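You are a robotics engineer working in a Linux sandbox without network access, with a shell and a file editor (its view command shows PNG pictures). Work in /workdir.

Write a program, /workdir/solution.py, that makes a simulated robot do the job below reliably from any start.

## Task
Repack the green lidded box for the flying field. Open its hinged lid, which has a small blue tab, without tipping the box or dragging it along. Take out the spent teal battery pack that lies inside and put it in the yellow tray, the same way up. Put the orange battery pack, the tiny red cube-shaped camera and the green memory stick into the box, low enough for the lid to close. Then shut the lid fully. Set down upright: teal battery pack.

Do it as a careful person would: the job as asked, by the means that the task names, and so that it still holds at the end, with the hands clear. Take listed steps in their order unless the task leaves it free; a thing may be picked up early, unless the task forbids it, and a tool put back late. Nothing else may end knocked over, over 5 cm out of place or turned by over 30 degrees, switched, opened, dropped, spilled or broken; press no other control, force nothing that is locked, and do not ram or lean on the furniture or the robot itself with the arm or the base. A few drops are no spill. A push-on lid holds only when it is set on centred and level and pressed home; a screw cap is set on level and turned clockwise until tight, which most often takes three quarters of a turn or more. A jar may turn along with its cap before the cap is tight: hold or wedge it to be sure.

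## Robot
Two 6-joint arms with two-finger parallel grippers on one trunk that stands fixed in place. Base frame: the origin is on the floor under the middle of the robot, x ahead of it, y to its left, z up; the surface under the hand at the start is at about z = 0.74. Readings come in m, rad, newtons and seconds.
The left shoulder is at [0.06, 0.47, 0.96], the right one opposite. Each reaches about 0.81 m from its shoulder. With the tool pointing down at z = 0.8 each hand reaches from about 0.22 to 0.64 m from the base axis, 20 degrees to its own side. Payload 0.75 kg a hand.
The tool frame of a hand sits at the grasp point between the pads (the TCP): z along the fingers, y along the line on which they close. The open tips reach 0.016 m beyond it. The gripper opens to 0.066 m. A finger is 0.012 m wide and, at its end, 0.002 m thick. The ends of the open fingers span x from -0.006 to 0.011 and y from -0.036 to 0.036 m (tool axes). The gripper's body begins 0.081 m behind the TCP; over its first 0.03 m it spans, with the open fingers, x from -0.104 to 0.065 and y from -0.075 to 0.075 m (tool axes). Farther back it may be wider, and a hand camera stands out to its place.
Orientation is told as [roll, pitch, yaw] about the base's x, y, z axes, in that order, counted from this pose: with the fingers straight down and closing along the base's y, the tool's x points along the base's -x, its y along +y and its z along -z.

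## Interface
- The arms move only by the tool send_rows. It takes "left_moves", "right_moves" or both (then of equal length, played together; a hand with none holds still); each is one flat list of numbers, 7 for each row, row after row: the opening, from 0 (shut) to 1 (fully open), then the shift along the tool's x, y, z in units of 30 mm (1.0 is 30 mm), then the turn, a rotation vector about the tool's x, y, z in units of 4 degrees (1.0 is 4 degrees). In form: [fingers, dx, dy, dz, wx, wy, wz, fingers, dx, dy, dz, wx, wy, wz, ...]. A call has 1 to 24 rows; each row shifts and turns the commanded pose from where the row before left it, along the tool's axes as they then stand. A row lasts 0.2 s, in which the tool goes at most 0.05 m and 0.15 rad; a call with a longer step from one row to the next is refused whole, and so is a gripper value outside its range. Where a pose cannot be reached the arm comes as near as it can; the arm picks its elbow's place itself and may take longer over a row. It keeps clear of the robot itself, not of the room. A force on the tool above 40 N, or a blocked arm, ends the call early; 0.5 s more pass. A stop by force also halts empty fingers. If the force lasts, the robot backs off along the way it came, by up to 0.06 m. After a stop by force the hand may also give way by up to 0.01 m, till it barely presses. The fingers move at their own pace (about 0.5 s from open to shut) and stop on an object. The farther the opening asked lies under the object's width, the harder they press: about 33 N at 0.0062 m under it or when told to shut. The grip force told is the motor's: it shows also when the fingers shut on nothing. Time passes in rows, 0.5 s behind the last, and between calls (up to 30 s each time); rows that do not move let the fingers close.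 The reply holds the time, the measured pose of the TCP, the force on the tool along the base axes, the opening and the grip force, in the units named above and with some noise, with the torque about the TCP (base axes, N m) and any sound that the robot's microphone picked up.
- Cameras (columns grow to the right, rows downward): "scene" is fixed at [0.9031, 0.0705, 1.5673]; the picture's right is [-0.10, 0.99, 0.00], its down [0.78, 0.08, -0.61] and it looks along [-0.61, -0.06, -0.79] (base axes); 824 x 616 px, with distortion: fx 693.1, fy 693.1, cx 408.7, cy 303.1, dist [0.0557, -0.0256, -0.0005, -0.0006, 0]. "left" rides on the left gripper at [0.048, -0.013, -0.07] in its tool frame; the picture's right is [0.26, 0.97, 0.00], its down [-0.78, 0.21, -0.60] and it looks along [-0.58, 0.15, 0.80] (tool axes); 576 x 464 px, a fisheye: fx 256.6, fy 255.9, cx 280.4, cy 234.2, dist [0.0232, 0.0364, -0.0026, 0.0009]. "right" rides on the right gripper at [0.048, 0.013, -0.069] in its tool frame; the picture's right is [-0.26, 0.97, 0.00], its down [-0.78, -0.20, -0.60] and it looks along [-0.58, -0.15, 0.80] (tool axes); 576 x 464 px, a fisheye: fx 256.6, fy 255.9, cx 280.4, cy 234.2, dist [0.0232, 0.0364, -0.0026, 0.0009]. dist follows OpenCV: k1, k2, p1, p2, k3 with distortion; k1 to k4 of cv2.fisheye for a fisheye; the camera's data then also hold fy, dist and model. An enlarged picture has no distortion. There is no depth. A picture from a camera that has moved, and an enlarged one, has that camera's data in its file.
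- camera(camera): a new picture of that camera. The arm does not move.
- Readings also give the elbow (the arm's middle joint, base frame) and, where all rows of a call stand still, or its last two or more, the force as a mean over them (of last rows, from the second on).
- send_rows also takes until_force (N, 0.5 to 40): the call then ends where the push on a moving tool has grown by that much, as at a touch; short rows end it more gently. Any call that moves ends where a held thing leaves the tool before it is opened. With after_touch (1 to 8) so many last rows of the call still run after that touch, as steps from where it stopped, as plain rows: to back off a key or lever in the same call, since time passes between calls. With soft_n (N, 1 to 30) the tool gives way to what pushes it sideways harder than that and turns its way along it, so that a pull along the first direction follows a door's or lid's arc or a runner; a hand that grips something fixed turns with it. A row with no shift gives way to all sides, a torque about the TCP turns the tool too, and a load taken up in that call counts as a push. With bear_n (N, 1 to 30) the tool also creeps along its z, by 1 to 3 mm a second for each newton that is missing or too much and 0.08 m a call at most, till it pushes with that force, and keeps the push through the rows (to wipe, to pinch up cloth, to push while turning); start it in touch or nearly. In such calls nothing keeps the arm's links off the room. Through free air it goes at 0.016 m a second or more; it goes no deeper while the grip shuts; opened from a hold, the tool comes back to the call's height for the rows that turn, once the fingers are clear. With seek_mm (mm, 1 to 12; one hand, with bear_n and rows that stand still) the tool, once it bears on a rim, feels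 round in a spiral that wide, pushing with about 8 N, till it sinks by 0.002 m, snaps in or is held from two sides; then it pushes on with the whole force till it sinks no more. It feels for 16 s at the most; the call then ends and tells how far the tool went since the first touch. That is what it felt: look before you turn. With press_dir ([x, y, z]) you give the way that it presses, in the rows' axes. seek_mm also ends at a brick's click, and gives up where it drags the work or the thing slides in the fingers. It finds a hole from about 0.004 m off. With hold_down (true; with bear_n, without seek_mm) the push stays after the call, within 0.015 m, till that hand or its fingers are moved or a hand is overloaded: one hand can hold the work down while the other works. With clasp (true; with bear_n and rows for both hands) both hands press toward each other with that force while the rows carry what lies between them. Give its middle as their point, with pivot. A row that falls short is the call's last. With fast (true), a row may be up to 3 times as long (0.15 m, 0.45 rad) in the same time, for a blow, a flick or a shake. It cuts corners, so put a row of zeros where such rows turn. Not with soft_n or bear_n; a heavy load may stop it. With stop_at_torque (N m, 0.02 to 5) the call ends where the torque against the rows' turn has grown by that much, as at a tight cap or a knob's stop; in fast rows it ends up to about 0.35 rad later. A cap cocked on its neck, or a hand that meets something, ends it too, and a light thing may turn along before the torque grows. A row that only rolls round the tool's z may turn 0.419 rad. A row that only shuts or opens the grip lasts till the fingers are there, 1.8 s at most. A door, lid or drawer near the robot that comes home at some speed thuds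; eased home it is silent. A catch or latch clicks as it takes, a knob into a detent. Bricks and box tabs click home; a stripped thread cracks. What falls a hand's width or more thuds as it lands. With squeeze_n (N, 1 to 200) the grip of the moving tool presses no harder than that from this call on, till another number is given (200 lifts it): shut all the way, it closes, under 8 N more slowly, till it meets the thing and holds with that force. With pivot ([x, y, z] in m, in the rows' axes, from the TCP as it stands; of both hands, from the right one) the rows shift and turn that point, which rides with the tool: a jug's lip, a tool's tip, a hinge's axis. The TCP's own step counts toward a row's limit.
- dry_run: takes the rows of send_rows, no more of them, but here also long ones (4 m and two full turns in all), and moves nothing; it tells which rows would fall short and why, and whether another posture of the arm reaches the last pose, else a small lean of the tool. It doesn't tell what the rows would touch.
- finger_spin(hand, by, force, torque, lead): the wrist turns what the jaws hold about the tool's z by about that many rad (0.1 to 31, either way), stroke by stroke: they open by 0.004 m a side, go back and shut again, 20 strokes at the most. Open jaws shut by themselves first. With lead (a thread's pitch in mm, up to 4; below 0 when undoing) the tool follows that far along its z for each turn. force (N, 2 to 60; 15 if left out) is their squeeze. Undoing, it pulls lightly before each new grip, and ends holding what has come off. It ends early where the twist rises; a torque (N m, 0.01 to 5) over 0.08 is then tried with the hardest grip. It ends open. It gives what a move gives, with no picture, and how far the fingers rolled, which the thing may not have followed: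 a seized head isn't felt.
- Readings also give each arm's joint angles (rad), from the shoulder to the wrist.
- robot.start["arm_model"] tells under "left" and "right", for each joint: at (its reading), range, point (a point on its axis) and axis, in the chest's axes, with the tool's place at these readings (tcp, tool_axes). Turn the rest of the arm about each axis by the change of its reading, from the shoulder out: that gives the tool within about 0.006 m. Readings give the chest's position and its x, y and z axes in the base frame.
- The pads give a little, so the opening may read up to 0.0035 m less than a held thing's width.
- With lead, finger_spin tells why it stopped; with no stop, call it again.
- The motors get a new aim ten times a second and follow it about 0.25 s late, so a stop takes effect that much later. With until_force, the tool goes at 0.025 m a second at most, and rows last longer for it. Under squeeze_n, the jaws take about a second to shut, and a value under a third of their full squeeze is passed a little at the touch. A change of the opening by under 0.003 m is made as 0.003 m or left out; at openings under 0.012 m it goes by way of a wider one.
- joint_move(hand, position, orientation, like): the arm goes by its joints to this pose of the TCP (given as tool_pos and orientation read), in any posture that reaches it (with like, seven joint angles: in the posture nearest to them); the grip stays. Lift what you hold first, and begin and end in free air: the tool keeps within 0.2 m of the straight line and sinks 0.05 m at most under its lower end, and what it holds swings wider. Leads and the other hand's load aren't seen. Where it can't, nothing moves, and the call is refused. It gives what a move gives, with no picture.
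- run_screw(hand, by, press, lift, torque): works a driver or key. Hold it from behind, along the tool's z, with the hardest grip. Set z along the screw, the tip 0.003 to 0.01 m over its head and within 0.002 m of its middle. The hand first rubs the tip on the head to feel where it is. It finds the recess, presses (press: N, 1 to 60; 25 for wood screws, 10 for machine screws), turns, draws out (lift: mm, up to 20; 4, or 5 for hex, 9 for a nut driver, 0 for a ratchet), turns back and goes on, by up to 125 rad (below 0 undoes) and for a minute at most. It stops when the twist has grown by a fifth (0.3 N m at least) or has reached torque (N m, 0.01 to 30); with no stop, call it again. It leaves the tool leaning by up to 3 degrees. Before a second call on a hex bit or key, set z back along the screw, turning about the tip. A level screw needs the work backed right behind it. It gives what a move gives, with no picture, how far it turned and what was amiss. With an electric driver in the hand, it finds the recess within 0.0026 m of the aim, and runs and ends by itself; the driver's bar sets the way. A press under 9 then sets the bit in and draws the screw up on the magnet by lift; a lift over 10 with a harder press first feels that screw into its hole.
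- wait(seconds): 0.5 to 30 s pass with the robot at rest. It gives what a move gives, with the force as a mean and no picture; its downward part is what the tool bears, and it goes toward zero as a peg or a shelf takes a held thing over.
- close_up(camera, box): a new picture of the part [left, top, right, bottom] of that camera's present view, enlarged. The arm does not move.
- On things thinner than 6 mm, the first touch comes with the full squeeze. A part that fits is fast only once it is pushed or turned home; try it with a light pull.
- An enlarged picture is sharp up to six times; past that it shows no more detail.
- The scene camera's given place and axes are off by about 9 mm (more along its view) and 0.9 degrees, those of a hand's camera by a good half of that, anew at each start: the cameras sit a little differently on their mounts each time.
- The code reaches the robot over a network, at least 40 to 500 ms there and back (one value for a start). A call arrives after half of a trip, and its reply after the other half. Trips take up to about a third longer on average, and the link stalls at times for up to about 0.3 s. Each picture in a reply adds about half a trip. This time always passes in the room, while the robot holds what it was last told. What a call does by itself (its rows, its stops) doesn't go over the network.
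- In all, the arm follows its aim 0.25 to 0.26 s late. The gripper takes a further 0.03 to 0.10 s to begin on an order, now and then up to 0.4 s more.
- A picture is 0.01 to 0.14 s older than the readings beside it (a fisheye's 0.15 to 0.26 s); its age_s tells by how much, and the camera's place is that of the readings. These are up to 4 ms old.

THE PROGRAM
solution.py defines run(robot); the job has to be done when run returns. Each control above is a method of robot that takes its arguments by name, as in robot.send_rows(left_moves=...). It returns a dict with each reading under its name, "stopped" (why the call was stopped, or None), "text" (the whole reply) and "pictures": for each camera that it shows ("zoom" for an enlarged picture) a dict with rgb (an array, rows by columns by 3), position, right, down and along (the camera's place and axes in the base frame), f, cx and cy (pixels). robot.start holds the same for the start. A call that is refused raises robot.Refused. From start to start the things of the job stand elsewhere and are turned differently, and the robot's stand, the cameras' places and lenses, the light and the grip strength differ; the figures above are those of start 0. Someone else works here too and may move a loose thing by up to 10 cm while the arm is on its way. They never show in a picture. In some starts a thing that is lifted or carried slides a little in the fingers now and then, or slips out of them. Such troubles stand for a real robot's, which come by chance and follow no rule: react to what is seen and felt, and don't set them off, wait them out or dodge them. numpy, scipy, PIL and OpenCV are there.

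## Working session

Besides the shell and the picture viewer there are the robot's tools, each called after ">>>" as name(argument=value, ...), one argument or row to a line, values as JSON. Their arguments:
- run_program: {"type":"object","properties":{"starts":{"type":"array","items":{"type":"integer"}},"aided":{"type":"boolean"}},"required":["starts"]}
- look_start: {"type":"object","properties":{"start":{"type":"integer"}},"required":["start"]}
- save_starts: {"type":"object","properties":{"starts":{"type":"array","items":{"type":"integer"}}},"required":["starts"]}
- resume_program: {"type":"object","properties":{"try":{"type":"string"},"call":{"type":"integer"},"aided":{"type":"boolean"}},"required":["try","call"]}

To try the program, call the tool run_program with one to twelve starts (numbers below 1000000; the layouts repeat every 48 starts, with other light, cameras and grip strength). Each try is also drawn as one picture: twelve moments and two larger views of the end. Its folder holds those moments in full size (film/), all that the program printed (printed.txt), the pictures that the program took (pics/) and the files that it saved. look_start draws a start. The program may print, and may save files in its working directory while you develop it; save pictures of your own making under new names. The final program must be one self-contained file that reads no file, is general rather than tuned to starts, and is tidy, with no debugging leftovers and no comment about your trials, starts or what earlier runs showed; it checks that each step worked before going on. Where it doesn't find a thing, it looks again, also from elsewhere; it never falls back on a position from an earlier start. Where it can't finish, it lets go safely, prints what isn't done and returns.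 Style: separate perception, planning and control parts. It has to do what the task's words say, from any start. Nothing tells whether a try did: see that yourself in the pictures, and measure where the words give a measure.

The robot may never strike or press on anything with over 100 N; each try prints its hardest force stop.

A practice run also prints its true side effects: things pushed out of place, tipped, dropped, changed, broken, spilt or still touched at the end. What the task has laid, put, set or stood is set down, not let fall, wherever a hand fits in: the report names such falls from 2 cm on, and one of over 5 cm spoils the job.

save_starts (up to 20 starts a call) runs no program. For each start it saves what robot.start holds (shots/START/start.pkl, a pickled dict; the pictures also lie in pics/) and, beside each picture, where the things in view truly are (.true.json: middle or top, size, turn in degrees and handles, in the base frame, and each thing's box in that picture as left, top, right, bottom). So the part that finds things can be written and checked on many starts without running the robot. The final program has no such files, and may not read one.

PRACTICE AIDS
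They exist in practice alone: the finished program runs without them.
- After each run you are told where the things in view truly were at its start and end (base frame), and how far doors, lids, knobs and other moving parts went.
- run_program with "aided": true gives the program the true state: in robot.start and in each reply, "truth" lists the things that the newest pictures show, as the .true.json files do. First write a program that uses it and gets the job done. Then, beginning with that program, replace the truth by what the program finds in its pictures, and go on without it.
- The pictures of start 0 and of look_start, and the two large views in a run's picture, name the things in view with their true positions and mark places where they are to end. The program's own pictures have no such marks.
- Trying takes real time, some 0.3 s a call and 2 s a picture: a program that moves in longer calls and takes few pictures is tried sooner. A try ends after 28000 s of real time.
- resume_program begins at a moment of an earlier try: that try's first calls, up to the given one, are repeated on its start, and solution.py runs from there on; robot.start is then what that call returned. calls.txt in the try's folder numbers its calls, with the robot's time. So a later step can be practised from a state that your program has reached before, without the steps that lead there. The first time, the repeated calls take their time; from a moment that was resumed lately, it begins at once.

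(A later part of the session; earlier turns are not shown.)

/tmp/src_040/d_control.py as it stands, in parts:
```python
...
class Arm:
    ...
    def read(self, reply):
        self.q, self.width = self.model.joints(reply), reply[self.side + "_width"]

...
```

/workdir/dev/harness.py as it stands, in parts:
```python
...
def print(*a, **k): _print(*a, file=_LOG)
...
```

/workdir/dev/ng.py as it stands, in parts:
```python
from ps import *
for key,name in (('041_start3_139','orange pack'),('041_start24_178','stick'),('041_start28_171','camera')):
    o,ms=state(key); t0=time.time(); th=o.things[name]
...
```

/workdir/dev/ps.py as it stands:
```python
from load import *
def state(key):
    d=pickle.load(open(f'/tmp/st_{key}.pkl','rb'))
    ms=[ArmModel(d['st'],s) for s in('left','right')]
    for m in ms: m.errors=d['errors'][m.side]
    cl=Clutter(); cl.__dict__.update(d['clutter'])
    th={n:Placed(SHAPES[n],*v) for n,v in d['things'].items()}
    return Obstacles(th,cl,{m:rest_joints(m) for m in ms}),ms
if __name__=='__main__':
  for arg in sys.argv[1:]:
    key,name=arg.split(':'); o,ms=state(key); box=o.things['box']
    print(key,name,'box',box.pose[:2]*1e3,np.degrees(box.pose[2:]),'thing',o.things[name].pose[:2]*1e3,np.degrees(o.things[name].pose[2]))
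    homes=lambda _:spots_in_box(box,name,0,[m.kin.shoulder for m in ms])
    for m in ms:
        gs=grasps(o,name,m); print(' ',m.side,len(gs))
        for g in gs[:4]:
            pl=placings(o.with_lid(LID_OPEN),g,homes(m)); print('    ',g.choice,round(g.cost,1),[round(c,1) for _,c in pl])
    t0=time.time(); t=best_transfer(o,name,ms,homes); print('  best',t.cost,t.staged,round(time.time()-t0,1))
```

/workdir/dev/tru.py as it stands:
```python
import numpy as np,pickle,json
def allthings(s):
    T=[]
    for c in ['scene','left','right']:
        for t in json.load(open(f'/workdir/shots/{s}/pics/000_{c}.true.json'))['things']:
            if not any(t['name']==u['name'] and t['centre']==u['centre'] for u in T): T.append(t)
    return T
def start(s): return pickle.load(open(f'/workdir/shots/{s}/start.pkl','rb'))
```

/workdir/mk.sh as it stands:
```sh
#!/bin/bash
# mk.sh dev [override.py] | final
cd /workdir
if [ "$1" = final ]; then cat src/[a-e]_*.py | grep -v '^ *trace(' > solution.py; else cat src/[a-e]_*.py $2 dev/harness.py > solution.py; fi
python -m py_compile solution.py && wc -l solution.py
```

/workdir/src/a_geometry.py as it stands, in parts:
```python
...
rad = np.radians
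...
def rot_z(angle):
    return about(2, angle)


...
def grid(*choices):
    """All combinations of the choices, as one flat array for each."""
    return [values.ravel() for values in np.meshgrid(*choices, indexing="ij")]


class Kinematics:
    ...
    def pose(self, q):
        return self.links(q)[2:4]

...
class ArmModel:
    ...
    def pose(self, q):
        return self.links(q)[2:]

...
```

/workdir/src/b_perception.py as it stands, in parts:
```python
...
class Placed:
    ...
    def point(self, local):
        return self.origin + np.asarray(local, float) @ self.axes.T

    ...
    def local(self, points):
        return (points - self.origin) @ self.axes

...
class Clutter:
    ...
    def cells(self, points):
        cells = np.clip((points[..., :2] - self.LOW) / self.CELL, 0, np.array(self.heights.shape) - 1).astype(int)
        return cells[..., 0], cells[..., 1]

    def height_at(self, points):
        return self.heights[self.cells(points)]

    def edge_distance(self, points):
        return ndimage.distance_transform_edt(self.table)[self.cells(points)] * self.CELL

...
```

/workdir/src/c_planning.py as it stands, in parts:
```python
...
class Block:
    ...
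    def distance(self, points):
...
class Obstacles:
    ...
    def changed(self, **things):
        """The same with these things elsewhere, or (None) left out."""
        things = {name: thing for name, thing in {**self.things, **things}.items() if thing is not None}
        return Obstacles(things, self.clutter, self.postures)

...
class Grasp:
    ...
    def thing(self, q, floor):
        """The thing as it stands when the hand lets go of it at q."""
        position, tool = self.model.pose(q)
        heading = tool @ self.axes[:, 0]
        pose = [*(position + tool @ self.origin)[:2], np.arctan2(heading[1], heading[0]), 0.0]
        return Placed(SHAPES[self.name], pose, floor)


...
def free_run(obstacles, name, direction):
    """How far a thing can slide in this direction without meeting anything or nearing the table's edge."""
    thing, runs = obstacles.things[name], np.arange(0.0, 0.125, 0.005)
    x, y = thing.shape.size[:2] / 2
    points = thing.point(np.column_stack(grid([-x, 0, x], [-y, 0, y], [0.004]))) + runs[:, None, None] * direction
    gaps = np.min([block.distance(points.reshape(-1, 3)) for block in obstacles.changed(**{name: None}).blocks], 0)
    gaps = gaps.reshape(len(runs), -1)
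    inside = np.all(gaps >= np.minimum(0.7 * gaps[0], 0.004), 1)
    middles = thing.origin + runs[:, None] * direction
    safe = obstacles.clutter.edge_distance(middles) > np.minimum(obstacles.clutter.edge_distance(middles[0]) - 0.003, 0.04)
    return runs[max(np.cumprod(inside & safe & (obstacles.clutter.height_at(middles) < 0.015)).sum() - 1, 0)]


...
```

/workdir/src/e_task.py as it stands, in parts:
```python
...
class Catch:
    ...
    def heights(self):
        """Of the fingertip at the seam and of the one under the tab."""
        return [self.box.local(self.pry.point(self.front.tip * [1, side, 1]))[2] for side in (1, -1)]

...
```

```bash
cd /workdir && sed -n 330,720p src/b_perception.py
```

```text
    def reset(self, slot, mean, spread):
        self.spread[slot], self.spread[:, slot] = 0.0, 0.0
        self.mean[slot], self.spread[slot, slot] = mean, np.diag(np.square(spread))

    def expect(self, name, pose, floor):
        """The robot has just put a thing about here."""
        self.floors[name] = floor
        self.reset(self.slots[name], pose, [0.005, 0.005, 0.1, 1e-3])

    def disturb(self, lid):
        """The robot has touched the box, and should have left its lid at about this angle."""
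        slot = self.slots["box"]
        self.spread[slot, slot] += np.diag(np.square([0.004, 0.004, 0.03, 0.0]))
        self.set_lid(lid, 0.2)
        self.latched = None

    def set_lid(self, angle, spread):
        end = self.slots["box"].stop
        self.reset(slice(end - 1, end), angle, [spread])

    def floor_under(self, picture, pixel, height):
        """Where a thing of this height that shows at this pixel stands, and what it stands in."""
        spot = picture.on_level(pixel, TABLE_Z + 0.8 * height)[0]
        if "box" in self and self["box"].pose[3] > 0.5 and self["box"].covers(spot):
            return spot, TABLE_Z + BOX_FLOOR, ["green"]
        if "tray" in self and self["tray"].covers(spot):
            return spot, TABLE_Z + TRAY_FLOOR, ["yellow"]
        return spot, TABLE_Z, []

    def observe(self, data, model=None, q=None, width=None, held=None):
        """Learn from a picture of the scene camera, or of the camera on this arm. Returns the Picture;
        its `found` names the things that it showed. `held` is the grasp of a thing in a hand."""
        picture = Picture(data)
        view = View(self, picture, model, q)
        if model:
            load = [Part(held.corners)] if held and held.model is model else []
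            if not load:
                self.find_fingers(view, width)
            hand = in_hand(finger_parts(width, whole=True) + load)
            picture.usable &= ~picture.in_frame(*model.pose(q)).silhouette(hand, 4)
        taken = np.zeros(picture.value.shape, bool)
        picture.found = []
        for name in SHAPES:
            if held and held.name == name:
                continue
            if self.find(name, view, ~taken):
                picture.found.append(name)
                self.turn_by_mark(name, picture)
            elif name in NEW_THINGS and name in self.handled and self.glimpse(name, picture):
                picture.found.append(name)
            if name == "box" and name in picture.found:
                self.judge_seam(picture)
            if name == "box" and name in self:
                tab = Shape("teal", (0, 0, 0), [Part(block(TAB - HINGE - 0.018, TAB - HINGE + 0.018), hinged=True)])
                taken = picture.masks["green"] & picture.silhouette(self[name], 3)
                taken |= picture.masks["teal"] & picture.silhouette(Placed(tab, self[name].pose))
        if not held:
            self.clutter.add(picture, [self[name] for name in self.floors])
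        return picture

    def glimpse(self, name, picture):
        """Whether a thing that cannot be made out whole shows in the open box. On the green floor the stick
        shows by its plug."""
        box, floor, shape = self["box"], TABLE_Z + BOX_FLOOR, SHAPES[name]
        if box.pose[3] < rad(80) or self.floors.get(name, floor) < floor:
            return False
        if self.floors.get(name, floor) > floor:
            top = np.column_stack(grid(np.linspace(-0.014, 0.014, 8), [-0.006, 0, 0.006], [shape.size[2]]))
            return picture.shows(shape.colour, self[name].point(top)) > 0.4
        if name == "stick":
            others = [picture.silhouette(bulk(self[other]), 1) for other in self.floors if other not in ("box", name)]
            specks, area = picture.grey_specks(picture.usable & ~np.any(others, 0)), PLUG_AREA
        else:
            specks, area = picture.masks[shape.colour] & picture.usable, shape.size[1] ** 2
        _, _, stats, middles = cv2.connectedComponentsWithStats(specks.astype(np.uint8))
        for label in 1 + np.argsort(-stats[1:, cv2.CC_STAT_AREA])[:12]:
            spot, mouth = (picture.on_level(middles[label], floor + z)[0] for z in (0.7 * shape.size[2], BOX_HEIGHT))
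            size = stats[label, cv2.CC_STAT_AREA] * (np.linalg.norm(spot - picture.eye) / picture.focal[0]) ** 2
            if box.covers(spot) and box.covers(mouth) and 0.3 < size / area < (3 if name == "stick" else 6):
                if name not in self or np.linalg.norm(self[name].origin - spot) > 0.06:
                    self.expect(name, [*spot[:2], box.pose[2], 0.0], floor)
                return True
        return False

    def judge_seam(self, picture):
        """From close in front, a lid that is off its catch shows a dark gap, and a shut one does not."""
        box = self["box"]
        eye = box.local(picture.eye)
        if box.pose[3] > LID_DOWN or eye[1] > -0.14 or np.linalg.norm(eye) > 0.35:
            return
        x, z = np.meshgrid(np.r_[-0.1:-0.03:0.002, 0.03:0.1:0.002], np.arange(0.05, 0.09, 0.0005))
        wall = box.point(np.stack([x, np.full_like(x, -BOX_HALF[1]), z], -1))
        values = picture.sample(picture.value, picture.pixels(wall)).reshape(x.shape)
        values = values[:, np.all(values > 0, 0)]
        if values.shape[1] > 20:
            gap = 0.0005 * np.median((values < 0.7 * np.median(values[:16], 0)).sum(0))
            self.latched = bool(gap < 0.004)
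            self.set_lid(0.0 if self.latched else LID_RESTING, 0.002)
            picture.found.append("seam")

    def below_seam(self, data, model, q, tip):
        """How far below the seam this point of the tool touches the front wall, by the lid's lighter top."""
        picture = View(self, Picture(data), model, q).picture
        position, tool = model.pose(q)
        x, z = np.meshgrid(np.arange(-0.006, 0.0061, 0.001), np.arange(-0.004, 0.03, 0.00025))
        wall = position + tool @ tip + np.stack([x, 0 * x, z], -1) @ self["box"].axes.T
        pixels = picture.pixels(wall).reshape(*x.shape, 2).astype(np.float32)
        profile = np.median(cv2.remap(picture.value, pixels[..., 0], pixels[..., 1], cv2.INTER_LINEAR), 1)
        dark = profile <= (profile.min() + np.median(profile[-24:])) / 2
        return z[dark, 0].max() - LID_EDGE

    def find_fingers(self, view, width):
        """The fingertips in the picture show how the camera sits on the hand."""
        picture, slot = view.picture.in_frame(*view.model.pose(view.q)), self.slots[view.model]
        rim = picture.rim(picture.value < 0.42, ["table", "green", "yellow"], most=20000)
        fingers = in_hand(finger_parts(width))
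        mount = np.eye(len(self.mean))[slot][ArmModel.CAMERA]
        spread = mount @ self.spread @ mount.T
        outline = fingers.outline_points(picture.eye, 0.001)
        outline = outline[outline[:, 2] > -0.004]
        across, along = np.arange(-8, 9) * 0.0015, np.arange(-6, 7) * 0.003
        shifts = np.column_stack(grid(across, across, along)) @ picture.axes.T
        strains = np.einsum("ij,jk,ik->i", shifts, np.linalg.inv(spread[:3, :3]), shifts)
        gaps = picture.gaps(rim, outline - shifts[:, None])
        shift = shifts[np.argmin(np.minimum(gaps, 6).mean(1) + 0.02 * strains)]
        rays = picture.rays(rim)
        rays = rays[(rays @ unit(outline - picture.eye - shift).T).max(1) > np.cos(0.025)]
        if len(rays) > 60:
            fit = Fit(fingers, picture.eye, rays, 1 / picture.focal[0], spread, [1e-4, 1e-4, 1e-3, 1e-3], shift)
            seen = (outline - picture.eye - fit.camera[:3]) @ turn(fit.camera[3:]) + picture.eye
            fit.filled = np.mean(picture.gaps(rim, seen) < 2.5)
            if fit.agreement > 0.8 and fit.filled > 0.85 and fit.strain < 30:
                self.absorb(fit, mount, spread)
                self.fingers_seen.add(view.model)
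                view.update()

    def find(self, name, view, free):
        """Look for a thing among the patches of its colour, and take in the best sighting."""
        shape, picture = SHAPES[name], view.picture
        sightings = []
        for patch, middle in picture.patches(picture.masks[shape.colour] & free, shape):
            spot, floor, holder = self.floor_under(picture, middle, shape.size[2])
            if name in ("box", "tray"):
                floor, holder = TABLE_Z, []
            rim = picture.rim(patch, ["table"] + ["dark"] * shape.capped + holder, shape.convex)
            if len(rim) < 12 or shape.colour in holder:
                continue
            for guess, pose_spread in self.guesses(name, spot, floor, picture):
                fit = Fit(guess, picture.eye, picture.rays(rim), 1 / picture.focal[0], view.spread, pose_spread)
                view.judge(fit, hull(patch) if shape.convex else patch, free | bool(holder))
                if fit.score > 0 and (fit.marked or pose_spread[3] < LID_KNOWN):
                    sightings.append(fit)
                    if fit.score > 0.85:
                        break
        sightings.sort(key=lambda fit: -fit.score - 0.15 * (fit.marked and name == "box"))
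        return (any(self.take_in(name, fit, view) for fit in sightings[:4] if fit.score > sightings[0].score - 0.35) or
                any(self.take_in(name, fit, view, anew=True) for fit in sightings if self.convinces(name, fit)))

    def convinces(self, name, fit):
        """Whether a sighting can stand by itself. To overrule what is known, it has to show most of the thing."""
        if name in self and (fit.whole < 0.7 or np.linalg.norm(fit.placed.origin - self[name].origin) > 0.16):
            return False
        return fit.score > 0.7 and fit.filled > 0.55

    def turn_by_mark(self, name, picture):
        """Of the poses that give the same outline, take the one in which the thing's mark lies right."""
        shape, placed = SHAPES[name], self[name]
        if shape.mark and placed.pose[3] < 0.2:
            colour, points = shape.mark
            turns = np.arange(0, 2 * np.pi, shape.symmetry)
            shares = [picture.shows(colour, placed.point(points @ rot_z(angle).T)) for angle in turns]
            if max(shares) > sorted(shares)[-2] + 0.3:
                self.mean[self.slots[name]][2] += turns[np.argmax(shares)]

    def guesses(self, name, spot, floor, picture):
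        """Poses to start a fit from: the last known one, then turned ones at the spot where the colour shows."""
        shape, yaw, lids = SHAPES[name], 0.0, [(0.0, 1e-3)]
        if name in self:
            x, y, yaw, lid = self[name].pose
            lids = [(lid, self.lid_spread(name))]
            if name == "box":
                lids += [(angle, 0.06) for angle in self.tab_angles(picture) if abs(angle - lid) > 0.1]
            if np.hypot(x - spot[0], y - spot[1]) < 0.06 + shape.size[0] / 2:
                for angle, spread in lids:
                    yield Placed(shape, [x, y, yaw, angle], floor), [0.03, 0.03, 0.3, spread]
        for turned in np.arange(0, shape.symmetry, np.pi / 4):
            yield Placed(shape, [*spot[:2], yaw + turned, lids[0][0]], floor), [0.03, 0.03, 0.5, lids[0][1]]

    def is_sharp(self, name):
        """Whether a thing has been seen well enough to tell how it is turned."""
        return np.diag(self.spread)[self.slots[name]][2] < 0.08 ** 2

    def lid_spread(self, name="box"):
        return np.sqrt(np.diag(self.spread)[self.slots[name]][3])

    def tab_angles(self, picture):
        """The angles of the lid at which the picture shows something like its tab."""
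        box, angles = self["box"], rad(np.arange(0, 121))
        arc = box.hinge + rot_x(-angles) @ (TAB - HINGE) @ box.axes.T - picture.eye
        _, _, stats, middles = cv2.connectedComponentsWithStats((picture.masks["teal"] & picture.usable).astype(np.uint8))
        for area, middle in zip(stats[1:, cv2.CC_STAT_AREA], middles[1:]):
            misses = np.linalg.norm(np.cross(arc, picture.rays(middle)[0]), axis=1)
            size = area * (np.linalg.norm(arc[misses.argmin()]) / picture.focal[0]) ** 2
            if misses.min() < 0.018 and 3e-5 < size < 6e-4:
                yield angles[misses.argmin()]

    def absorb(self, fit, slopes, spread):
        """Hand what a fit found out about the camera on to all that the camera's place depends on."""
        gain = self.spread @ slopes.T @ np.linalg.inv(spread)
        self.mean += gain @ fit.camera
        self.spread -= gain @ (spread - fit.spread[:6, :6]) @ gain.T
        return gain

    def take_in(self, name, fit, view, anew=False):
        """Merge a sighting with what was known of the thing, if they agree. With `anew` it counts in any case:
        then the thing has been moved, or was not known."""
        new, old = self.slots["sighting"], self.slots[name]
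        if not anew and name not in self:
            return False
        before = self.mean.copy(), self.spread.copy()
        gain = self.absorb(fit, view.slopes, view.spread)
        view.update(fit.camera)
        self.mean[new], self.spread[:, new] = fit.placed.pose, gain @ fit.spread[:6, 6:]
        self.spread[new] = self.spread[:, new].T
        self.spread[new, new] = fit.spread[6:, 6:]
        accepted = anew or self.merge(new, old, SHAPES[name])
        if accepted:
            self.mean[old], self.spread[old] = self.mean[new], self.spread[new]
            self.spread[:, old] = self.spread[:, new]
            self.floors[name] = fit.placed.floor
        else:
            self.mean[:], self.spread = before
        view.update()
        return accepted

    def merge(self, new, old, shape):
        """Tell the filter that two poses are one, unless they lie too far apart for that."""
        slopes = np.eye(len(self.mean))[new][:3] - np.eye(len(self.mean))[old][:3]
        gap = slopes @ self.mean
        gap[2] = wrap(gap[2], shape.symmetry)
        self.mean[new][2] = self.mean[old][2] + gap[2]
        slack = shape.slack * np.array([1, 1, 2 / shape.size[0]])
        gap_spread = slopes @ self.spread @ slopes.T + np.diag(slack ** 2)
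        if gap @ np.linalg.solve(gap_spread, gap) > 20:
            return False
        gain = self.spread @ slopes.T @ np.linalg.inv(gap_spread)
        self.mean -= gain @ gap
        self.spread -= gain @ gap_spread @ gain.T
        return True


class View:
    """Keeps a picture's camera where the filter believes it to be, and tells how sure that is."""

    def __init__(self, world, picture, model, q):
        self.world, self.picture, self.model, self.q = world, picture, model, q
        self.told = picture.eye, picture.axes
        world.reset(world.SHAKE, 0.0, world.SHAKE_SPREAD * (1.0 if model else 0.2))
        self.update()

    def place(self):
        """The camera's position and axes by the filter's present mean."""
        (eye, axes), mean = self.told, self.world.mean
        if self.model:
            (told, told_tool), (position, tool) = self.model.kin.pose(self.q), self.model.pose(self.q)
            mount = self.model.errors[ArmModel.CAMERA]
            eye = position + tool @ ((eye - told) @ told_tool + mount[:3])
            axes = tool @ turn(mount[3:]) @ told_tool.T @ axes
        error = mean[World.SHAKE] + (0.0 if self.model else mean[World.SCENE])
        return eye + error[:3], turn(error[3:]) @ axes

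    def update(self, fitted=None):
        """Follow a change of the mean. What it lacks of a fitted correction is put down to this picture alone."""
        world, picture = self.world, self.picture
        if fitted is not None:
            eye, axes = self.place()
            world.mean[World.SHAKE] += np.r_[picture.eye + fitted[:3] - eye,
                                             turn_vector(turn(fitted[3:]) @ picture.axes @ axes.T)]
        picture.eye, picture.axes = self.place()
        self.slopes = np.zeros((6, len(world.mean)))
        self.slopes[:, World.SHAKE] = np.eye(6)
        for index in range(len(world.mean))[world.slots[self.model] if self.model else World.SCENE]:
            world.mean[index] += 1e-5
            eye, axes = self.place()
            world.mean[index] -= 1e-5
            self.slopes[:, index] = np.r_[eye - picture.eye, turn_vector(axes @ picture.axes.T)] / 1e-5
        self.spread = self.slopes @ world.spread @ self.slopes.T

    def judge(self, fit, patch, free):
        """Tell of a fit how well it explains a patch of colour (score, 0 to 1), how much of it the patch fills,
        how much of it lies in the free part of the picture, and whether the thing's mark shows where it should."""
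        picture, placed = copy.copy(self.picture), fit.placed
        picture.eye, picture.axes = picture.eye + fit.camera[:3], turn(fit.camera[3:]) @ picture.axes
        inside, grown = picture.silhouette(placed) & picture.usable, picture.silhouette(placed, 2)
        core = cv2.erode(inside.astype(np.uint8), disc(2)) > 0
        spilt = (patch & ~grown).sum() / patch.sum()
        bare = (core & picture.masks["table"] & ~patch).sum() / max(core.sum(), 1)
        fit.filled = (inside & (cv2.dilate(patch.astype(np.uint8), disc(1)) > 0)).sum() / max(inside.sum(), 1)
        fit.score = fit.agreement * (1 - spilt) * (1 - 0.5 * bare) * min(1.0, 0.6 + 0.6 * fit.filled)
        if fit.agreement < 0.6 or spilt > 0.25 or fit.filled < 0.25 or bare > 0.3 or fit.strain > 30:
            fit.score = 0.0
        corners = np.vstack([corners for corners, _ in placed.outlines(picture.eye)])
        fit.whole = picture.sample(free, picture.pixels(corners)).mean()
        if placed.shape.mark:
            colour, points = placed.shape.mark
            fit.marked = picture.shows(colour, placed.lid_point(points)) > 0.3


def bulk(placed, margin=0.0):
    """A thing as a plain block that takes in its marks and caps."""
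    half = placed.shape.size / 2 + [margin, margin, 0]
    parts = [Part(block(-half * [1, 1, 0], half * [1, 1, 2]))]
    parts += [Part(block(part.low - [0.004, 0.014, 0.004], part.high + 0.005), hinged=True)
              for part in placed.shape.parts if part.hinged]
    return Placed(Shape(placed.shape.colour, placed.shape.size, parts), placed.pose, placed.floor)


class Clutter:
    """Map of how high anything that is no part of the job may stand on the table, and of where the table is bare."""

    LOW, HIGH, CELL = np.array([0.1, -0.55]), np.array([0.85, 0.55]), 0.005
    LEVELS = np.arange(0.0, 0.121, 0.01)
    BERTH = -5 * np.maximum(np.hypot(*np.mgrid[-9:10, -9:10]) * CELL - 0.02, 0)

    def __init__(self):
        lines = [np.arange(low + self.CELL / 2, high, self.CELL) for low, high in zip(self.LOW, self.HIGH)]
        self.feet = np.stack(np.meshgrid(*lines, [TABLE_Z], indexing="ij"), -1)[:, :, 0]
        self.bounds = []
        self.heights = np.zeros(self.feet.shape[:2])
        self.table, self.bare, self.shaded = np.zeros((3, *self.heights.shape), bool)

    @classmethod
    def spans(cls, spot):
        return bool(np.all((spot[:2] > cls.LOW) & (spot[:2] < cls.HIGH)))

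    def cells(self, points):
        cells = np.clip((points[..., :2] - self.LOW) / self.CELL, 0, np.array(self.heights.shape) - 1).astype(int)
        return cells[..., 0], cells[..., 1]

    def height_at(self, points):
        return self.heights[self.cells(points)]

    def edge_distance(self, points):
        return ndimage.distance_transform_edt(self.table)[self.cells(points)] * self.CELL

    def outline_table(self, bare):
        """The scene camera shows the table's near and right edges; beyond its view the table goes on."""
        labels, count = ndimage.label(bare)
        if count:
            near, right = np.argwhere(labels == 1 + np.bincount(labels.ravel())[1:].argmax()).min(0) + 2
            self.table[near:, right:] = True

    def add(self, picture, known):
        """Whatever stands on a cell shows, from its foot to its top, within the sharp edges of the picture."""
        _, labels, stats, _ = cv2.connectedComponentsWithStats((picture.value < 0.37).astype(np.uint8))
        blind = (labels > 0) & (stats[labels, cv2.CC_STAT_AREA] > 6000)
        blind = (cv2.dilate((blind | ~picture.usable).astype(np.uint8), disc(5)) > 0)
        for placed in known:
            blind |= picture.silhouette(bulk(placed, 0.004), 5)
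        smooth = cv2.GaussianBlur(picture.value, (0, 0), 1.0)
        edges = (np.hypot(*np.gradient(smooth)) > 0.022 * (smooth + 0.3)) & ~blind
        edges = cv2.morphologyEx(edges.astype(np.uint8), cv2.MORPH_CLOSE, disc(2))
        stuff = np.zeros(edges.shape, np.uint8)
        for contour in cv2.findContours(edges, cv2.RETR_EXTERNAL, cv2.CHAIN_APPROX_SIMPLE)[0]:
            if cv2.contourArea(contour) > 25:
                cv2.fillConvexPoly(stuff, cv2.convexHull(contour), 1)
        pixels = picture.pixels(self.feet).reshape(*self.heights.shape, 2)
        shown, covered = picture.sample(~blind, pixels), picture.sample(stuff > 0, pixels)
        bare = shown & ~covered & picture.sample(picture.masks["table"], pixels)
        if not picture.fisheye:
            self.outline_table(bare)
        self.bare = (self.bare | bare) & self.table
        columns = self.feet[shown & covered][:, None] + self.LEVELS[:, None] * Z
        pixels = picture.pixels(columns).reshape(-1, len(self.LEVELS), 2)
        seen, hidden = (np.cumprod(levels, 1).sum(1) for levels in (picture.sample(~blind & (stuff > 0), pixels),
                                                                    ~picture.sample(~blind & (stuff == 0), pixels)))
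        bound = np.where(shown, 0.0, np.inf)
        bound[shown & covered] = np.where(seen > 3, hidden, seen) * self.LEVELS[1]
        self.bounds.append(bound)
        for placed in known:
            reach = placed.shape.size[:2] / 2 + max(0.5 * placed.shape.size[2], 0.013)
            self.shaded |= np.all(abs(placed.local(self.feet)[..., :2]) < reach, -1)
        ranked = np.sort(self.bounds, 0)
        heights = np.take_along_axis(ranked, np.isfinite(ranked).sum(0)[None] // 2, 0)[0]
        heights = np.where(np.isfinite(heights) & self.table & ~self.shaded, heights, 0.0)
        tall = ndimage.minimum_filter(heights * (heights > 0.05), 2)
        self.heights = np.maximum(ndimage.maximum_filter(heights, 3), ndimage.grey_dilation(tall, structure=self.BERTH))
```

```bash
cd /workdir && export OMP_NUM_THREADS=1 && ./mk.sh dev && cd dev && cat load.py && cat > t.py <<'E'
from ps import *
o,ms=state('041_start28_171'); name='camera'; th=o.things[name]; box=o.things['box']
print(th.pose, box.pose, box.local(th.origin))
for n,t in o.things.items(): print(n,t.pose[:2]*1e3,np.degrees(t.pose[2]),t.floor)
print([int(1e3*free_run(o,name,th.axes@rot_z(a)@X)) for a in rad(np.arange(0,360,15))])
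print(o.clutter.edge_distance(th.origin), o.clutter.height_at(th.origin))
x, y = th.shape.size[:2] / 2
points = th.point(np.column_stack(grid([-x, 0, x], [-y, 0, y], [0.004])))
print(np.array([b.distance(points) for b in o.changed(camera=None).blocks]).min(0)*1e3)
E
python t.py
```

```text
2303 solution.py
import pickle,time,sys,json,glob
for _f in sorted(glob.glob('/workdir/src/[a-e]_*.py')):
    exec(compile(open(_f).read(),_f,'exec'))
from tru import allthings,start
np.set_printoptions(suppress=True,linewidth=220,precision=1)
NAMES={'box':'battery safe','tray':'yellow reject tray','orange pack':'battery pack','camera':'mini camera','stick':'memory stick'}
def draw(pic,world,scale=1):
    im=np.ascontiguousarray(np.clip(pic.rgb[...,::-1]*200,0,255).astype('uint8')); im=cv2.resize(im,None,fx=scale,fy=scale,interpolation=cv2.INTER_CUBIC)
    for n in world.floors:
        for c,_ in world[n].outlines(pic.eye):
            rim=np.linspace(c,np.roll(c,-1,0),8,endpoint=False,axis=1)
            cv2.polylines(im,[np.rint(((pic.pixels(rim)+.5)*scale-.5)*8).astype(np.int32)],True,(255,0,255) if n in pic.found else (255,255,0),1,cv2.LINE_AA,3)
    return im
def errs(world,T,rel=True):
    out={}
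    for n,t in NAMES.items():
        if t not in T: continue
        if n not in world: out[n]=None; continue
        p=world[n].pose; out[n]=np.r_[(p[:2]-T[t]['centre'][:2])*1e3,np.degrees(wrap(p[2]-rad(T[t]['yaw']),min(np.pi,SHAPES[n].symmetry)))]
    return out
[ 0.5 -0.1 -0.5  0. ] [ 0.6 -0.1  0.   1.8] [-0.1  0.   0. ]
box [ 597.4 -102.4] 2.100862570836884 0.74
tray [ 529.4 -308.5] -28.184301758678618 0.74
stick [311.3  11.3] -22.13663370414345 0.74
teal pack [ 530.  -309.6] -30.842928810152934 0.742
orange pack [ 635.7 -100.1] 16.571571652463778 0.744
camera [459.7 -92.9] -29.969797564545743 0.74
[0, 0, 0, 0, 0, 0, 0, 5, 40, 0, 0, 0, 0, 0, 0, 0, 0, 0, 0, 0, 5, 5, 0, 0]
0.28 0.0
[39.7 34.6 29.6 22.3 17.3 12.2  4.9  0.   1.2]
```

```bash
cd /workdir/dev && export OMP_NUM_THREADS=1 && cat >> t.py <<'E'
c=o.clutter; i,j=c.cells(th.origin)
np.set_printoptions(threshold=100000)
print((c.heights[i-30:i+4,j-20:j+20]*100).round().astype(int))
E
python t.py; cat cm.py; cat sv.py; ls ../runs/041_start28; cat ../shots/28/pics/*scene*.true.json | python -c "
import json,sys
d=json.load(sys.stdin)
for t in (d if isinstance(d,list) else d['things']): print(t['name'],t.get('centre'),t.get('size'))"
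```

```text
[ 0.5 -0.1 -0.5  0. ] [ 0.6 -0.1  0.   1.8] [-0.1  0.   0. ]
box [ 597.4 -102.4] 2.100862570836884 0.74
tray [ 529.4 -308.5] -28.184301758678618 0.74
stick [311.3  11.3] -22.13663370414345 0.74
teal pack [ 530.  -309.6] -30.842928810152934 0.742
orange pack [ 635.7 -100.1] 16.571571652463778 0.744
camera [459.7 -92.9] -29.969797564545743 0.74
[0, 0, 0, 0, 0, 0, 0, 5, 40, 0, 0, 0, 0, 0, 0, 0, 0, 0, 0, 0, 5, 5, 0, 0]
0.28 0.0
[39.7 34.6 29.6 22.3 17.3 12.2  4.9  0.   1.2]
[[0 0 0 0 0 0 0 0 0 0 0 0 0 0 0 0 0 0 0 0 0 0 0 0 0 0 0 0 0 0 0 0 0 0 0 0 0 0 0 0]
 [0 0 0 0 0 0 0 0 0 0 0 0 0 0 0 0 0 0 0 0 0 0 0 0 0 0 0 0 0 0 0 0 0 0 0 0 0 0 0 0]
 [0 0 0 0 0 0 0 0 0 0 0 0 0 0 0 0 0 0 0 0 0 0 0 0 0 0 0 0 0 0 0 0 0 0 0 0 0 0 0 0]
 [0 0 0 0 0 0 0 0 0 0 0 0 0 0 0 0 0 0 0 0 0 0 0 0 0 0 0 0 0 0 0 0 0 0 0 0 0 0 0 0]
 [0 0 0 0 0 0 0 0 0 0 0 0 0 0 0 0 0 0 0 0 0 0 0 0 0 0 0 0 0 0 0 0 0 0 0 0 0 0 0 0]
 [0 0 0 0 0 0 0 0 0 0 0 0 0 0 0 0 0 0 0 0 0 0 0 0 0 0 0 0 0 0 0 0 0 0 0 0 0 0 0 0]
 [0 0 0 0 0 0 0 0 0 0 0 0 0 0 0 0 0 0 0 0 0 0 0 0 0 0 0 0 0 0 0 0 0 0 0 0 0 0 0 0]
 [0 0 0 0 0 0 0 0 0 0 0 0 0 0 0 0 0 0 0 0 0 0 0 0 0 0 0 0 0 0 0 0 0 0 0 0 0 0 0 0]
 [0 0 0 0 0 0 0 0 0 0 0 0 0 0 0 0 0 0 0 0 0 0 0 0 0 0 0 0 0 0 0 0 0 0 0 0 0 0 0 0]
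 [0 0 0 0 0 0 0 0 0 0 0 0 0 0 0 0 0 0 0 0 0 0 0 0 0 0 0 0 0 0 0 0 0 0 0 0 0 0 0 0]
 [0 0 0 0 0 0 0 0 0 0 0 0 0 0 0 0 0 0 0 0 0 0 0 0 0 0 0 0 0 0 0 0 0 0 0 0 0 0 0 0]
 [0 0 0 0 0 0 0 0 0 0 0 0 0 0 0 0 0 0 0 0 0 0 0 0 0 0 0 0 0 0 0 0 0 0 0 0 0 0 0 0]
 [0 0 0 0 0 0 0 0 0 0 0 0 0 0 0 0 0 0 0 0 0 0 0 0 0 0 0 0 0 0 0 0 0 0 0 0 0 0 0 0]
 [0 0 0 0 0 0 0 0 0 0 0 0 0 0 0 0 0 0 0 0 0 0 0 0 0 0 0 0 0 0 0 0 0 0 0 0 0 0 0 0]
 [0 0 0 0 0 0 0 0 0 0 0 0 0 0 0 0 0 0 0 0 0 0 0 0 0 0 0 0 0 0 0 0 0 0 0 0 0 0 0 0]
 [0 0 0 0 0 0 0 0 0 0 0 0 0 0 0 0 0 0 0 0 0 0 0 0 0 0 0 0 0 0 0 0 0 0 0 0 0 0 0 0]
 [0 0 0 0 0 0 0 0 0 0 0 0 0 0 0 0 0 0 0 0 0 0 0 0 0 0 0 0 0 0 0 0 0 0 0 0 0 0 0 0]
 [0 0 0 0 0 0 0 0 0 0 0 0 0 0 0 0 0 0 0 0 0 0 0 0 0 0 0 0 0 0 0 0 0 0 0 0 0 0 0 0]
 [0 0 0 0 0 0 0 0 0 0 0 0 0 0 0 0 0 0 0 0 0 0 0 0 0 0 0 0 0 0 0 0 0 0 0 0 0 0 0 0]
 [0 0 0 0 0 0 0 0 0 0 0 0 0 0 0 0 0 0 0 0 0 0 0 0 0 0 0 0 0 0 0 0 0 0 0 0 0 0 0 0]
 [0 0 0 0 0 0 0 0 0 0 0 0 0 0 0 0 0 0 0 0 0 0 0 0 0 0 0 0 0 0 0 0 0 0 0 0 0 0 0 0]
 [0 0 0 0 0 0 0 0 0 0 0 0 0 0 0 0 0 0 0 0 0 0 0 0 0 0 0 0 0 0 0 0 0 0 0 0 0 0 0 0]
 [0 0 0 0 0 0 0 0 0 0 0 0 0 0 0 0 0 0 0 0 0 0 0 0 0 0 0 0 0 0 0 0 0 0 0 0 0 0 0 0]
 [0 0 0 0 0 0 0 0 0 0 0 0 0 0 0 0 0 0 0 0 0 0 0 0 0 0 0 0 0 0 0 0 0 0 0 0 0 0 0 0]
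 [0 0 0 0 0 0 0 0 0 0 0 0 0 0 0 0 0 0 0 0 0 0 0 0 0 0 0 0 0 0 0 0 0 0 0 0 0 0 0 0]
 [0 0 0 0 0 0 0 0 0 0 0 0 0 0 0 0 0 0 0 0 0 0 0 0 0 0 0 0 0 0 0 0 0 0 0 0 0 0 0 0]
 [0 0 0 0 0 0 0 0 0 0 0 0 0 0 0 0 0 0 0 0 0 0 0 0 0 0 0 0 0 0 0 0 0 0 0 0 0 0 0 0]
 [0 0 0 0 0 0 0 0 0 0 0 0 0 0 0 0 0 0 0 0 0 0 0 0 0 0 0 0 0 0 0 0 0 0 0 0 0 0 0 0]
 [0 0 0 0 0 0 0 0 0 0 0 0 0 0 0 0 0 0 0 0 0 0 0 0 0 0 0 0 0 0 0 0 0 0 0 0 0 0 0 0]
 [0 0 0 0 0 0 0 0 0 0 0 0 0 0 0 0 0 0 0 0 0 0 0 0 0 0 0 0 0 0 0 0 0 0 0 0 0 0 0 0]
 [0 0 0 0 0 0 0 0 0 0 0 0 0 0 0 0 0 0 0 0 0 0 0 0 0 0 0 0 0 0 0 0 0 0 0 0 0 0 0 0]
 [0 0 0 0 0 0 0 0 0 0 0 0 0 0 0 0 0 0 0 0 0 0 0 0 0 0 0 0 0 0 0 0 0 0 0 0 0 0 0 0]
 [0 0 0 0 0 0 0 0 0 0 0 0 0 0 0 0 0 0 0 0 0 0 0 0 0 0 0 0 0 0 0 0 0 0 0 0 0 0 0 0]
 [0 0 0 0 0 0 0 0 0 0 0 0 0 0 0 0 0 0 0 0 0 0 0 0 0 0 0 0 0 0 0 0 0 0 0 0 0 0 0 0]]
# clutter maps: cm.py RUN_startS:call,call ...
import io,contextlib
from rp import *
ims=[]
for arg in sys.argv[1:]:
    run,calls=arg.split(':'); calls=[int(c) for c in calls.split(',')]
    st,ev=pickle.load(open(f'/workdir/runs/{run}/events.pkl','rb')); T=ev[0][3]; T={**ev[-1][3],**T}
    class Stop(Exception): pass
    def hook(w,n,a,k,c):
        while calls and c>calls[0]:
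            h=w.clutter.heights; im=cv2.applyColorMap((np.clip(h/0.12,0,1)*255).astype('uint8'),cv2.COLORMAP_VIRIDIS); im[w.clutter.bare&(h==0)]=(70,70,70); im=cv2.resize(im,None,fx=2,fy=2,interpolation=0)
            px=lambda p:tuple(((np.array(p[:2])-Clutter.LOW)/Clutter.CELL*2).astype(int)[::-1])
            for nm,t in T.items():
                if nm not in NM.values() and 'lid' not in nm: cv2.circle(im,px(t['centre']),int(max(t['size'][:2])/2/Clutter.CELL*2),(0,0,255),1)
            for nm in w.floors:
                x,y=w[nm].shape.size[:2]/2; cv2.polylines(im,[np.array([px(w[nm].point([a*x,b*y,0])) for a,b in((-1,-1),(1,-1),(1,1),(-1,1))])],True,(0,255,0))
            cv2.putText(im,f'{run} {calls.pop(0)}',(4,14),0,0.45,(255,255,255)); ims.append(im)
        if not calls: raise Stop
    try:
        with contextlib.redirect_stdout(io.StringIO()): replay(run+'/',[],quiet=True,hook=hook)
    except Stop: pass
while len(ims)%3: ims.append(0*ims[0])
cv2.imwrite('/workdir/v/a.png',np.vstack([np.hstack(ims[i:i+3]) for i in range(0,len(ims),3)]))
# save planner states: sv.py RUN_startS:call:name ...  -> /tmp/st_RUN_startS_call.pkl
import io,contextlib
from rp import *
for arg in sys.argv[1:]:
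    run,call=arg.split(':')[:2]; call=int(call)
    class Stop(Exception): pass
    got=[]; Q={}
    def hook(w,n,a,k,c):
        got[:]=[w]
        if c>call: raise Stop
        if n=='observe' and len(a)>2: Q[a[1].side]=a[2]
    try:
        with contextlib.redirect_stdout(io.StringIO()): replay(run+'/',[],quiet=True,hook=hook)
    except Stop: pass
    w=got[0]; w.clutter.bounds=[]
    st=pickle.load(open(f'/workdir/runs/{run}/events.pkl','rb'))[0]
    ms=[m for m in w.slots if isinstance(m,ArmModel)]
    pickle.dump(dict(st=st,Q=Q,errors={m.side:m.errors.copy() for m in ms},things={n:(w[n].pose,w[n].floor) for n in w.floors},clutter=w.clutter.__dict__),open(f'/tmp/st_{run}_{call}.pkl','wb'))
calls.txt
events.pkl
film
film.png
log.txt
pics
printed.txt
solution.py
texts.txt
battery safe lid [0.593, -0.101, 0.813] None
yellow reject tray [0.528, -0.304, 0.75] [0.12, 0.1, 0.02]
battery pack [0.3, -0.068, 0.759] [0.074, 0.035, 0.038]
battery safe [0.593, -0.1, 0.775] [0.24, 0.16, 0.07]
mini camera [0.284, 0.098, 0.749] [0.019, 0.03, 0.019]
memory stick [0.301, 0.014, 0.744] [0.049, 0.017, 0.008]
capacitor [0.229, 0.232, 0.751] [0.013, 0.013, 0.022]
paper cup [0.351, 0.295, 0.786] [0.078, 0.074, 0.092]
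capacitor [0.287, 0.353, 0.751] [0.013, 0.013, 0.022]
```

```bash
cd /workdir && export OMP_NUM_THREADS=1 && python - <<'E'
p='src/c_planning.py'; s=open(p).read()
s=s.replace("""    x, y = thing.shape.size[:2] / 2
    points = thing.point(np.column_stack(grid([-x, 0, x], [-y, 0, y], [0.004]))) + runs""","""    x, y, _ = thing.shape.parts[0].high
    points = thing.point(np.column_stack(grid([-x, 0, x], [-y, 0, y], [0.004]))) + runs""")
open(p,'w').write(s)
E
cd dev && python ng.py
```

```text
041_start3_139 [221.1 -82.7] 99.58158755609266 [75, 30, 20, 15, 10, 10, 10, 10, 15, 20, 35, 85, 80, 65, 35, 20, 15, 15, 15, 15, 20, 25, 40, 110]
   11.146858235687318 1.3811919689178467
   right [218.4 -28.9 815. ] [213.3 -36.3 755. ] [223.7 -97.6 755. ] [228.8 -90.3 815. ] z [-0.17, -0.24, -0.96] y [0.21, -0.96, 0.2] 0.004671478988750283
041_start24_178 [509.1  19.4] 7.078811741789265 [120, 120, 120, 120, 120, 120, 120, 120, 120, 120, 120, 120, 120, 40, 20, 15, 15, 10, 10, 10, 15, 20, 30, 70]
   12.309499063481548 1.5567140579223633
   left [546.   50.9 802.1] [549.3  24.4 742.1] [487.6  16.8 742.1] [484.3  43.3 802. ] z [0.09, -0.74, -0.67] y [-0.08, 0.66, -0.74] 0.0170604257135145
041_start28_171 [459.7 -92.9] -29.969797564545743 [0, 0, 0, 0, 0, 0, 0, 0, 30, 120, 120, 120, 120, 120, 120, 120, 120, 120, 120, 120, 120, 5, 0, 0]
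   8.891142124708184 3.4359705448150635
   right [453.7 -65.9 806. ] [466.  -69.2 746. ] [ 450.  -129.3  746. ] [ 437.7 -126.   806. ] z [0.39, -0.11, -0.91] y [-0.26, -0.97, 0.0] 0.005572772126868187
15.997217931004531 [180.  50.   0. -24.  -0.   0.] 0.782 3.8100593090057373
18.527476548453553 [  0. -50.  -6. -24.   0.   1.] 4.180465936660767
```

```bash
cd /workdir && grep -h "pick camera" runs/0{3,4}*/log.txt | sed 's/.*\[\( *[-0-9. ]*\)\] .*/\1/' | head -0; python - <<'E'
import glob,re,collections
for name in ('camera','stick','orange pack','teal pack'):
    c=collections.defaultdict(list)
    for f in sorted(glob.glob('/workdir/runs/0[34]*/log.txt')):
        L=open(f).read().split('\n'); cur=None
        for l in L:
            m=re.match(r'\[\d+\] pick (.*?) (left|right) \[(.*?)\]',l)
            if m:
                cur=None
                if m[1]==name:
                    v=[float(x) for x in m[3].split()]; cur=[f.split('/')[-2],v,'']; c[(abs(v[2]),abs(v[3]))].append(cur)
            elif cur and ('left the' in l or 'slipped' in l or 'missed' in l or 'slid' in l): cur[2]=l[:90]
    print(name)
    for k in sorted(c): print('  lean,skew',k,len(c[k]),[(x[0],x[2][:40]) for x in c[k] if x[2]])
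E
```

```text
camera
  lean,skew (0.0, 0.0) 23 [('041_start26', '[202] SETBACK the fingers missed the cam')]
  lean,skew (0.0, 12.0) 1 [('041_start31', '[164] SETBACK the fingers missed the cam')]
  lean,skew (8.0, 0.0) 30 []
  lean,skew (8.0, 12.0) 12 []
  lean,skew (16.0, 0.0) 6 []
  lean,skew (16.0, 12.0) 5 []
  lean,skew (24.0, 0.0) 3 []
  lean,skew (24.0, 12.0) 2 [('041_start28', '[165] !! stopped in row 19 (right hand):')]
stick
  lean,skew (0.0, 0.0) 23 []
  lean,skew (0.0, 12.0) 5 []
  lean,skew (6.0, 0.0) 11 [('041_start22', '[193] !! stopped in row 15 (left hand): ')]
  lean,skew (6.0, 12.0) 7 [('039_start18', '[216] !! stopped in row 20 (left hand): '), ('043_start46', '[206] !! stopped in row 12 (right hand):')]
  lean,skew (6.0, 24.0) 1 []
  lean,skew (6.0, 36.0) 2 []
  lean,skew (12.0, 0.0) 2 []
  lean,skew (12.0, 12.0) 1 []
  lean,skew (12.0, 24.0) 2 []
  lean,skew (12.0, 36.0) 1 []
orange pack
  lean,skew (0.0, 0.0) 25 [('038_start4', '[128] !! stopped in row 20 (right hand):'), ('038_start4', '[144] !! stopped in row 10 (right hand):')]
  lean,skew (0.0, 12.0) 13 []
  lean,skew (0.0, 24.0) 1 []
  lean,skew (6.0, 0.0) 9 [('043_start44', '[149] !! stopped in row 8 (right hand): ')]
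  lean,skew (6.0, 12.0) 5 []
  lean,skew (12.0, 12.0) 1 []
  lean,skew (12.0, 24.0) 4 []
teal pack
  lean,skew (0.0, 0.0) 28 [('043_start44', '[99] !! stopped in row 10 (right hand): ')]
  lean,skew (0.0, 12.0) 30 [('042_start41', '[98] !! stopped in row 13 (right hand): ')]
```

```bash
cd /workdir/dev && export OMP_NUM_THREADS=1 && ls ../runs | grep -E '^04[123]' | tr '\n' ' ' && timeout 550 python cm.py 041_start28:14 041_start24:14 041_start25:14 042_start40:14 042_start37:14 043_start46:14 041_start22:14 042_start36:14 042_start39:14
```

```text
041_start21 041_start22 041_start23 041_start24 041_start25 041_start26 041_start27 041_start28 041_start29 041_start3 041_start30 041_start31 042_start32 042_start33 042_start34 042_start35 042_start36 042_start37 042_start38 042_start39 042_start40 042_start41 042_start42 042_start43 043_start44 043_start45 043_start46 043_start47 
```

View /workdir/v/a.png

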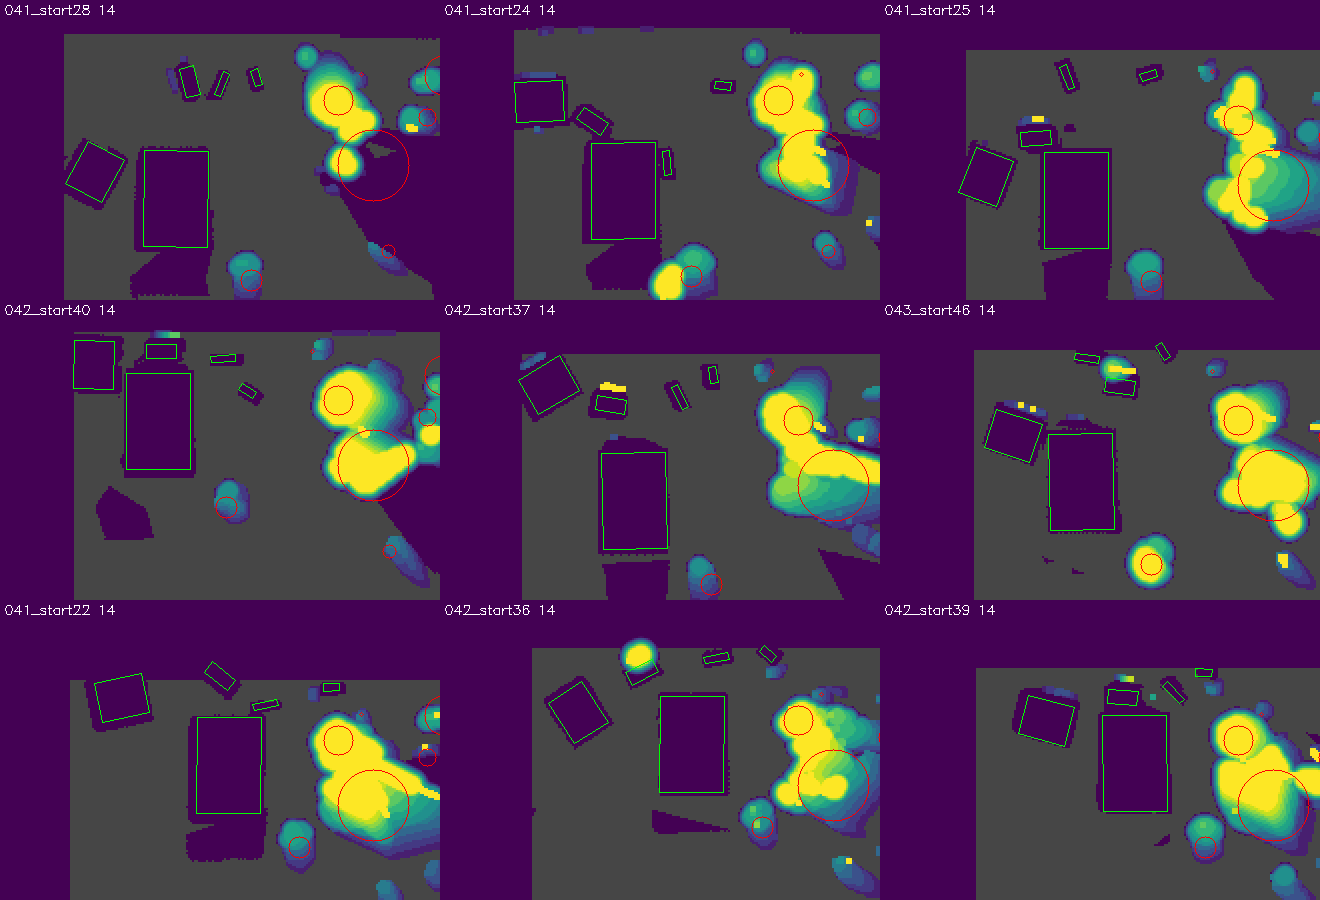

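```bash
cd /workdir && ./mk.sh dev
```

```text
2303 solution.py
```

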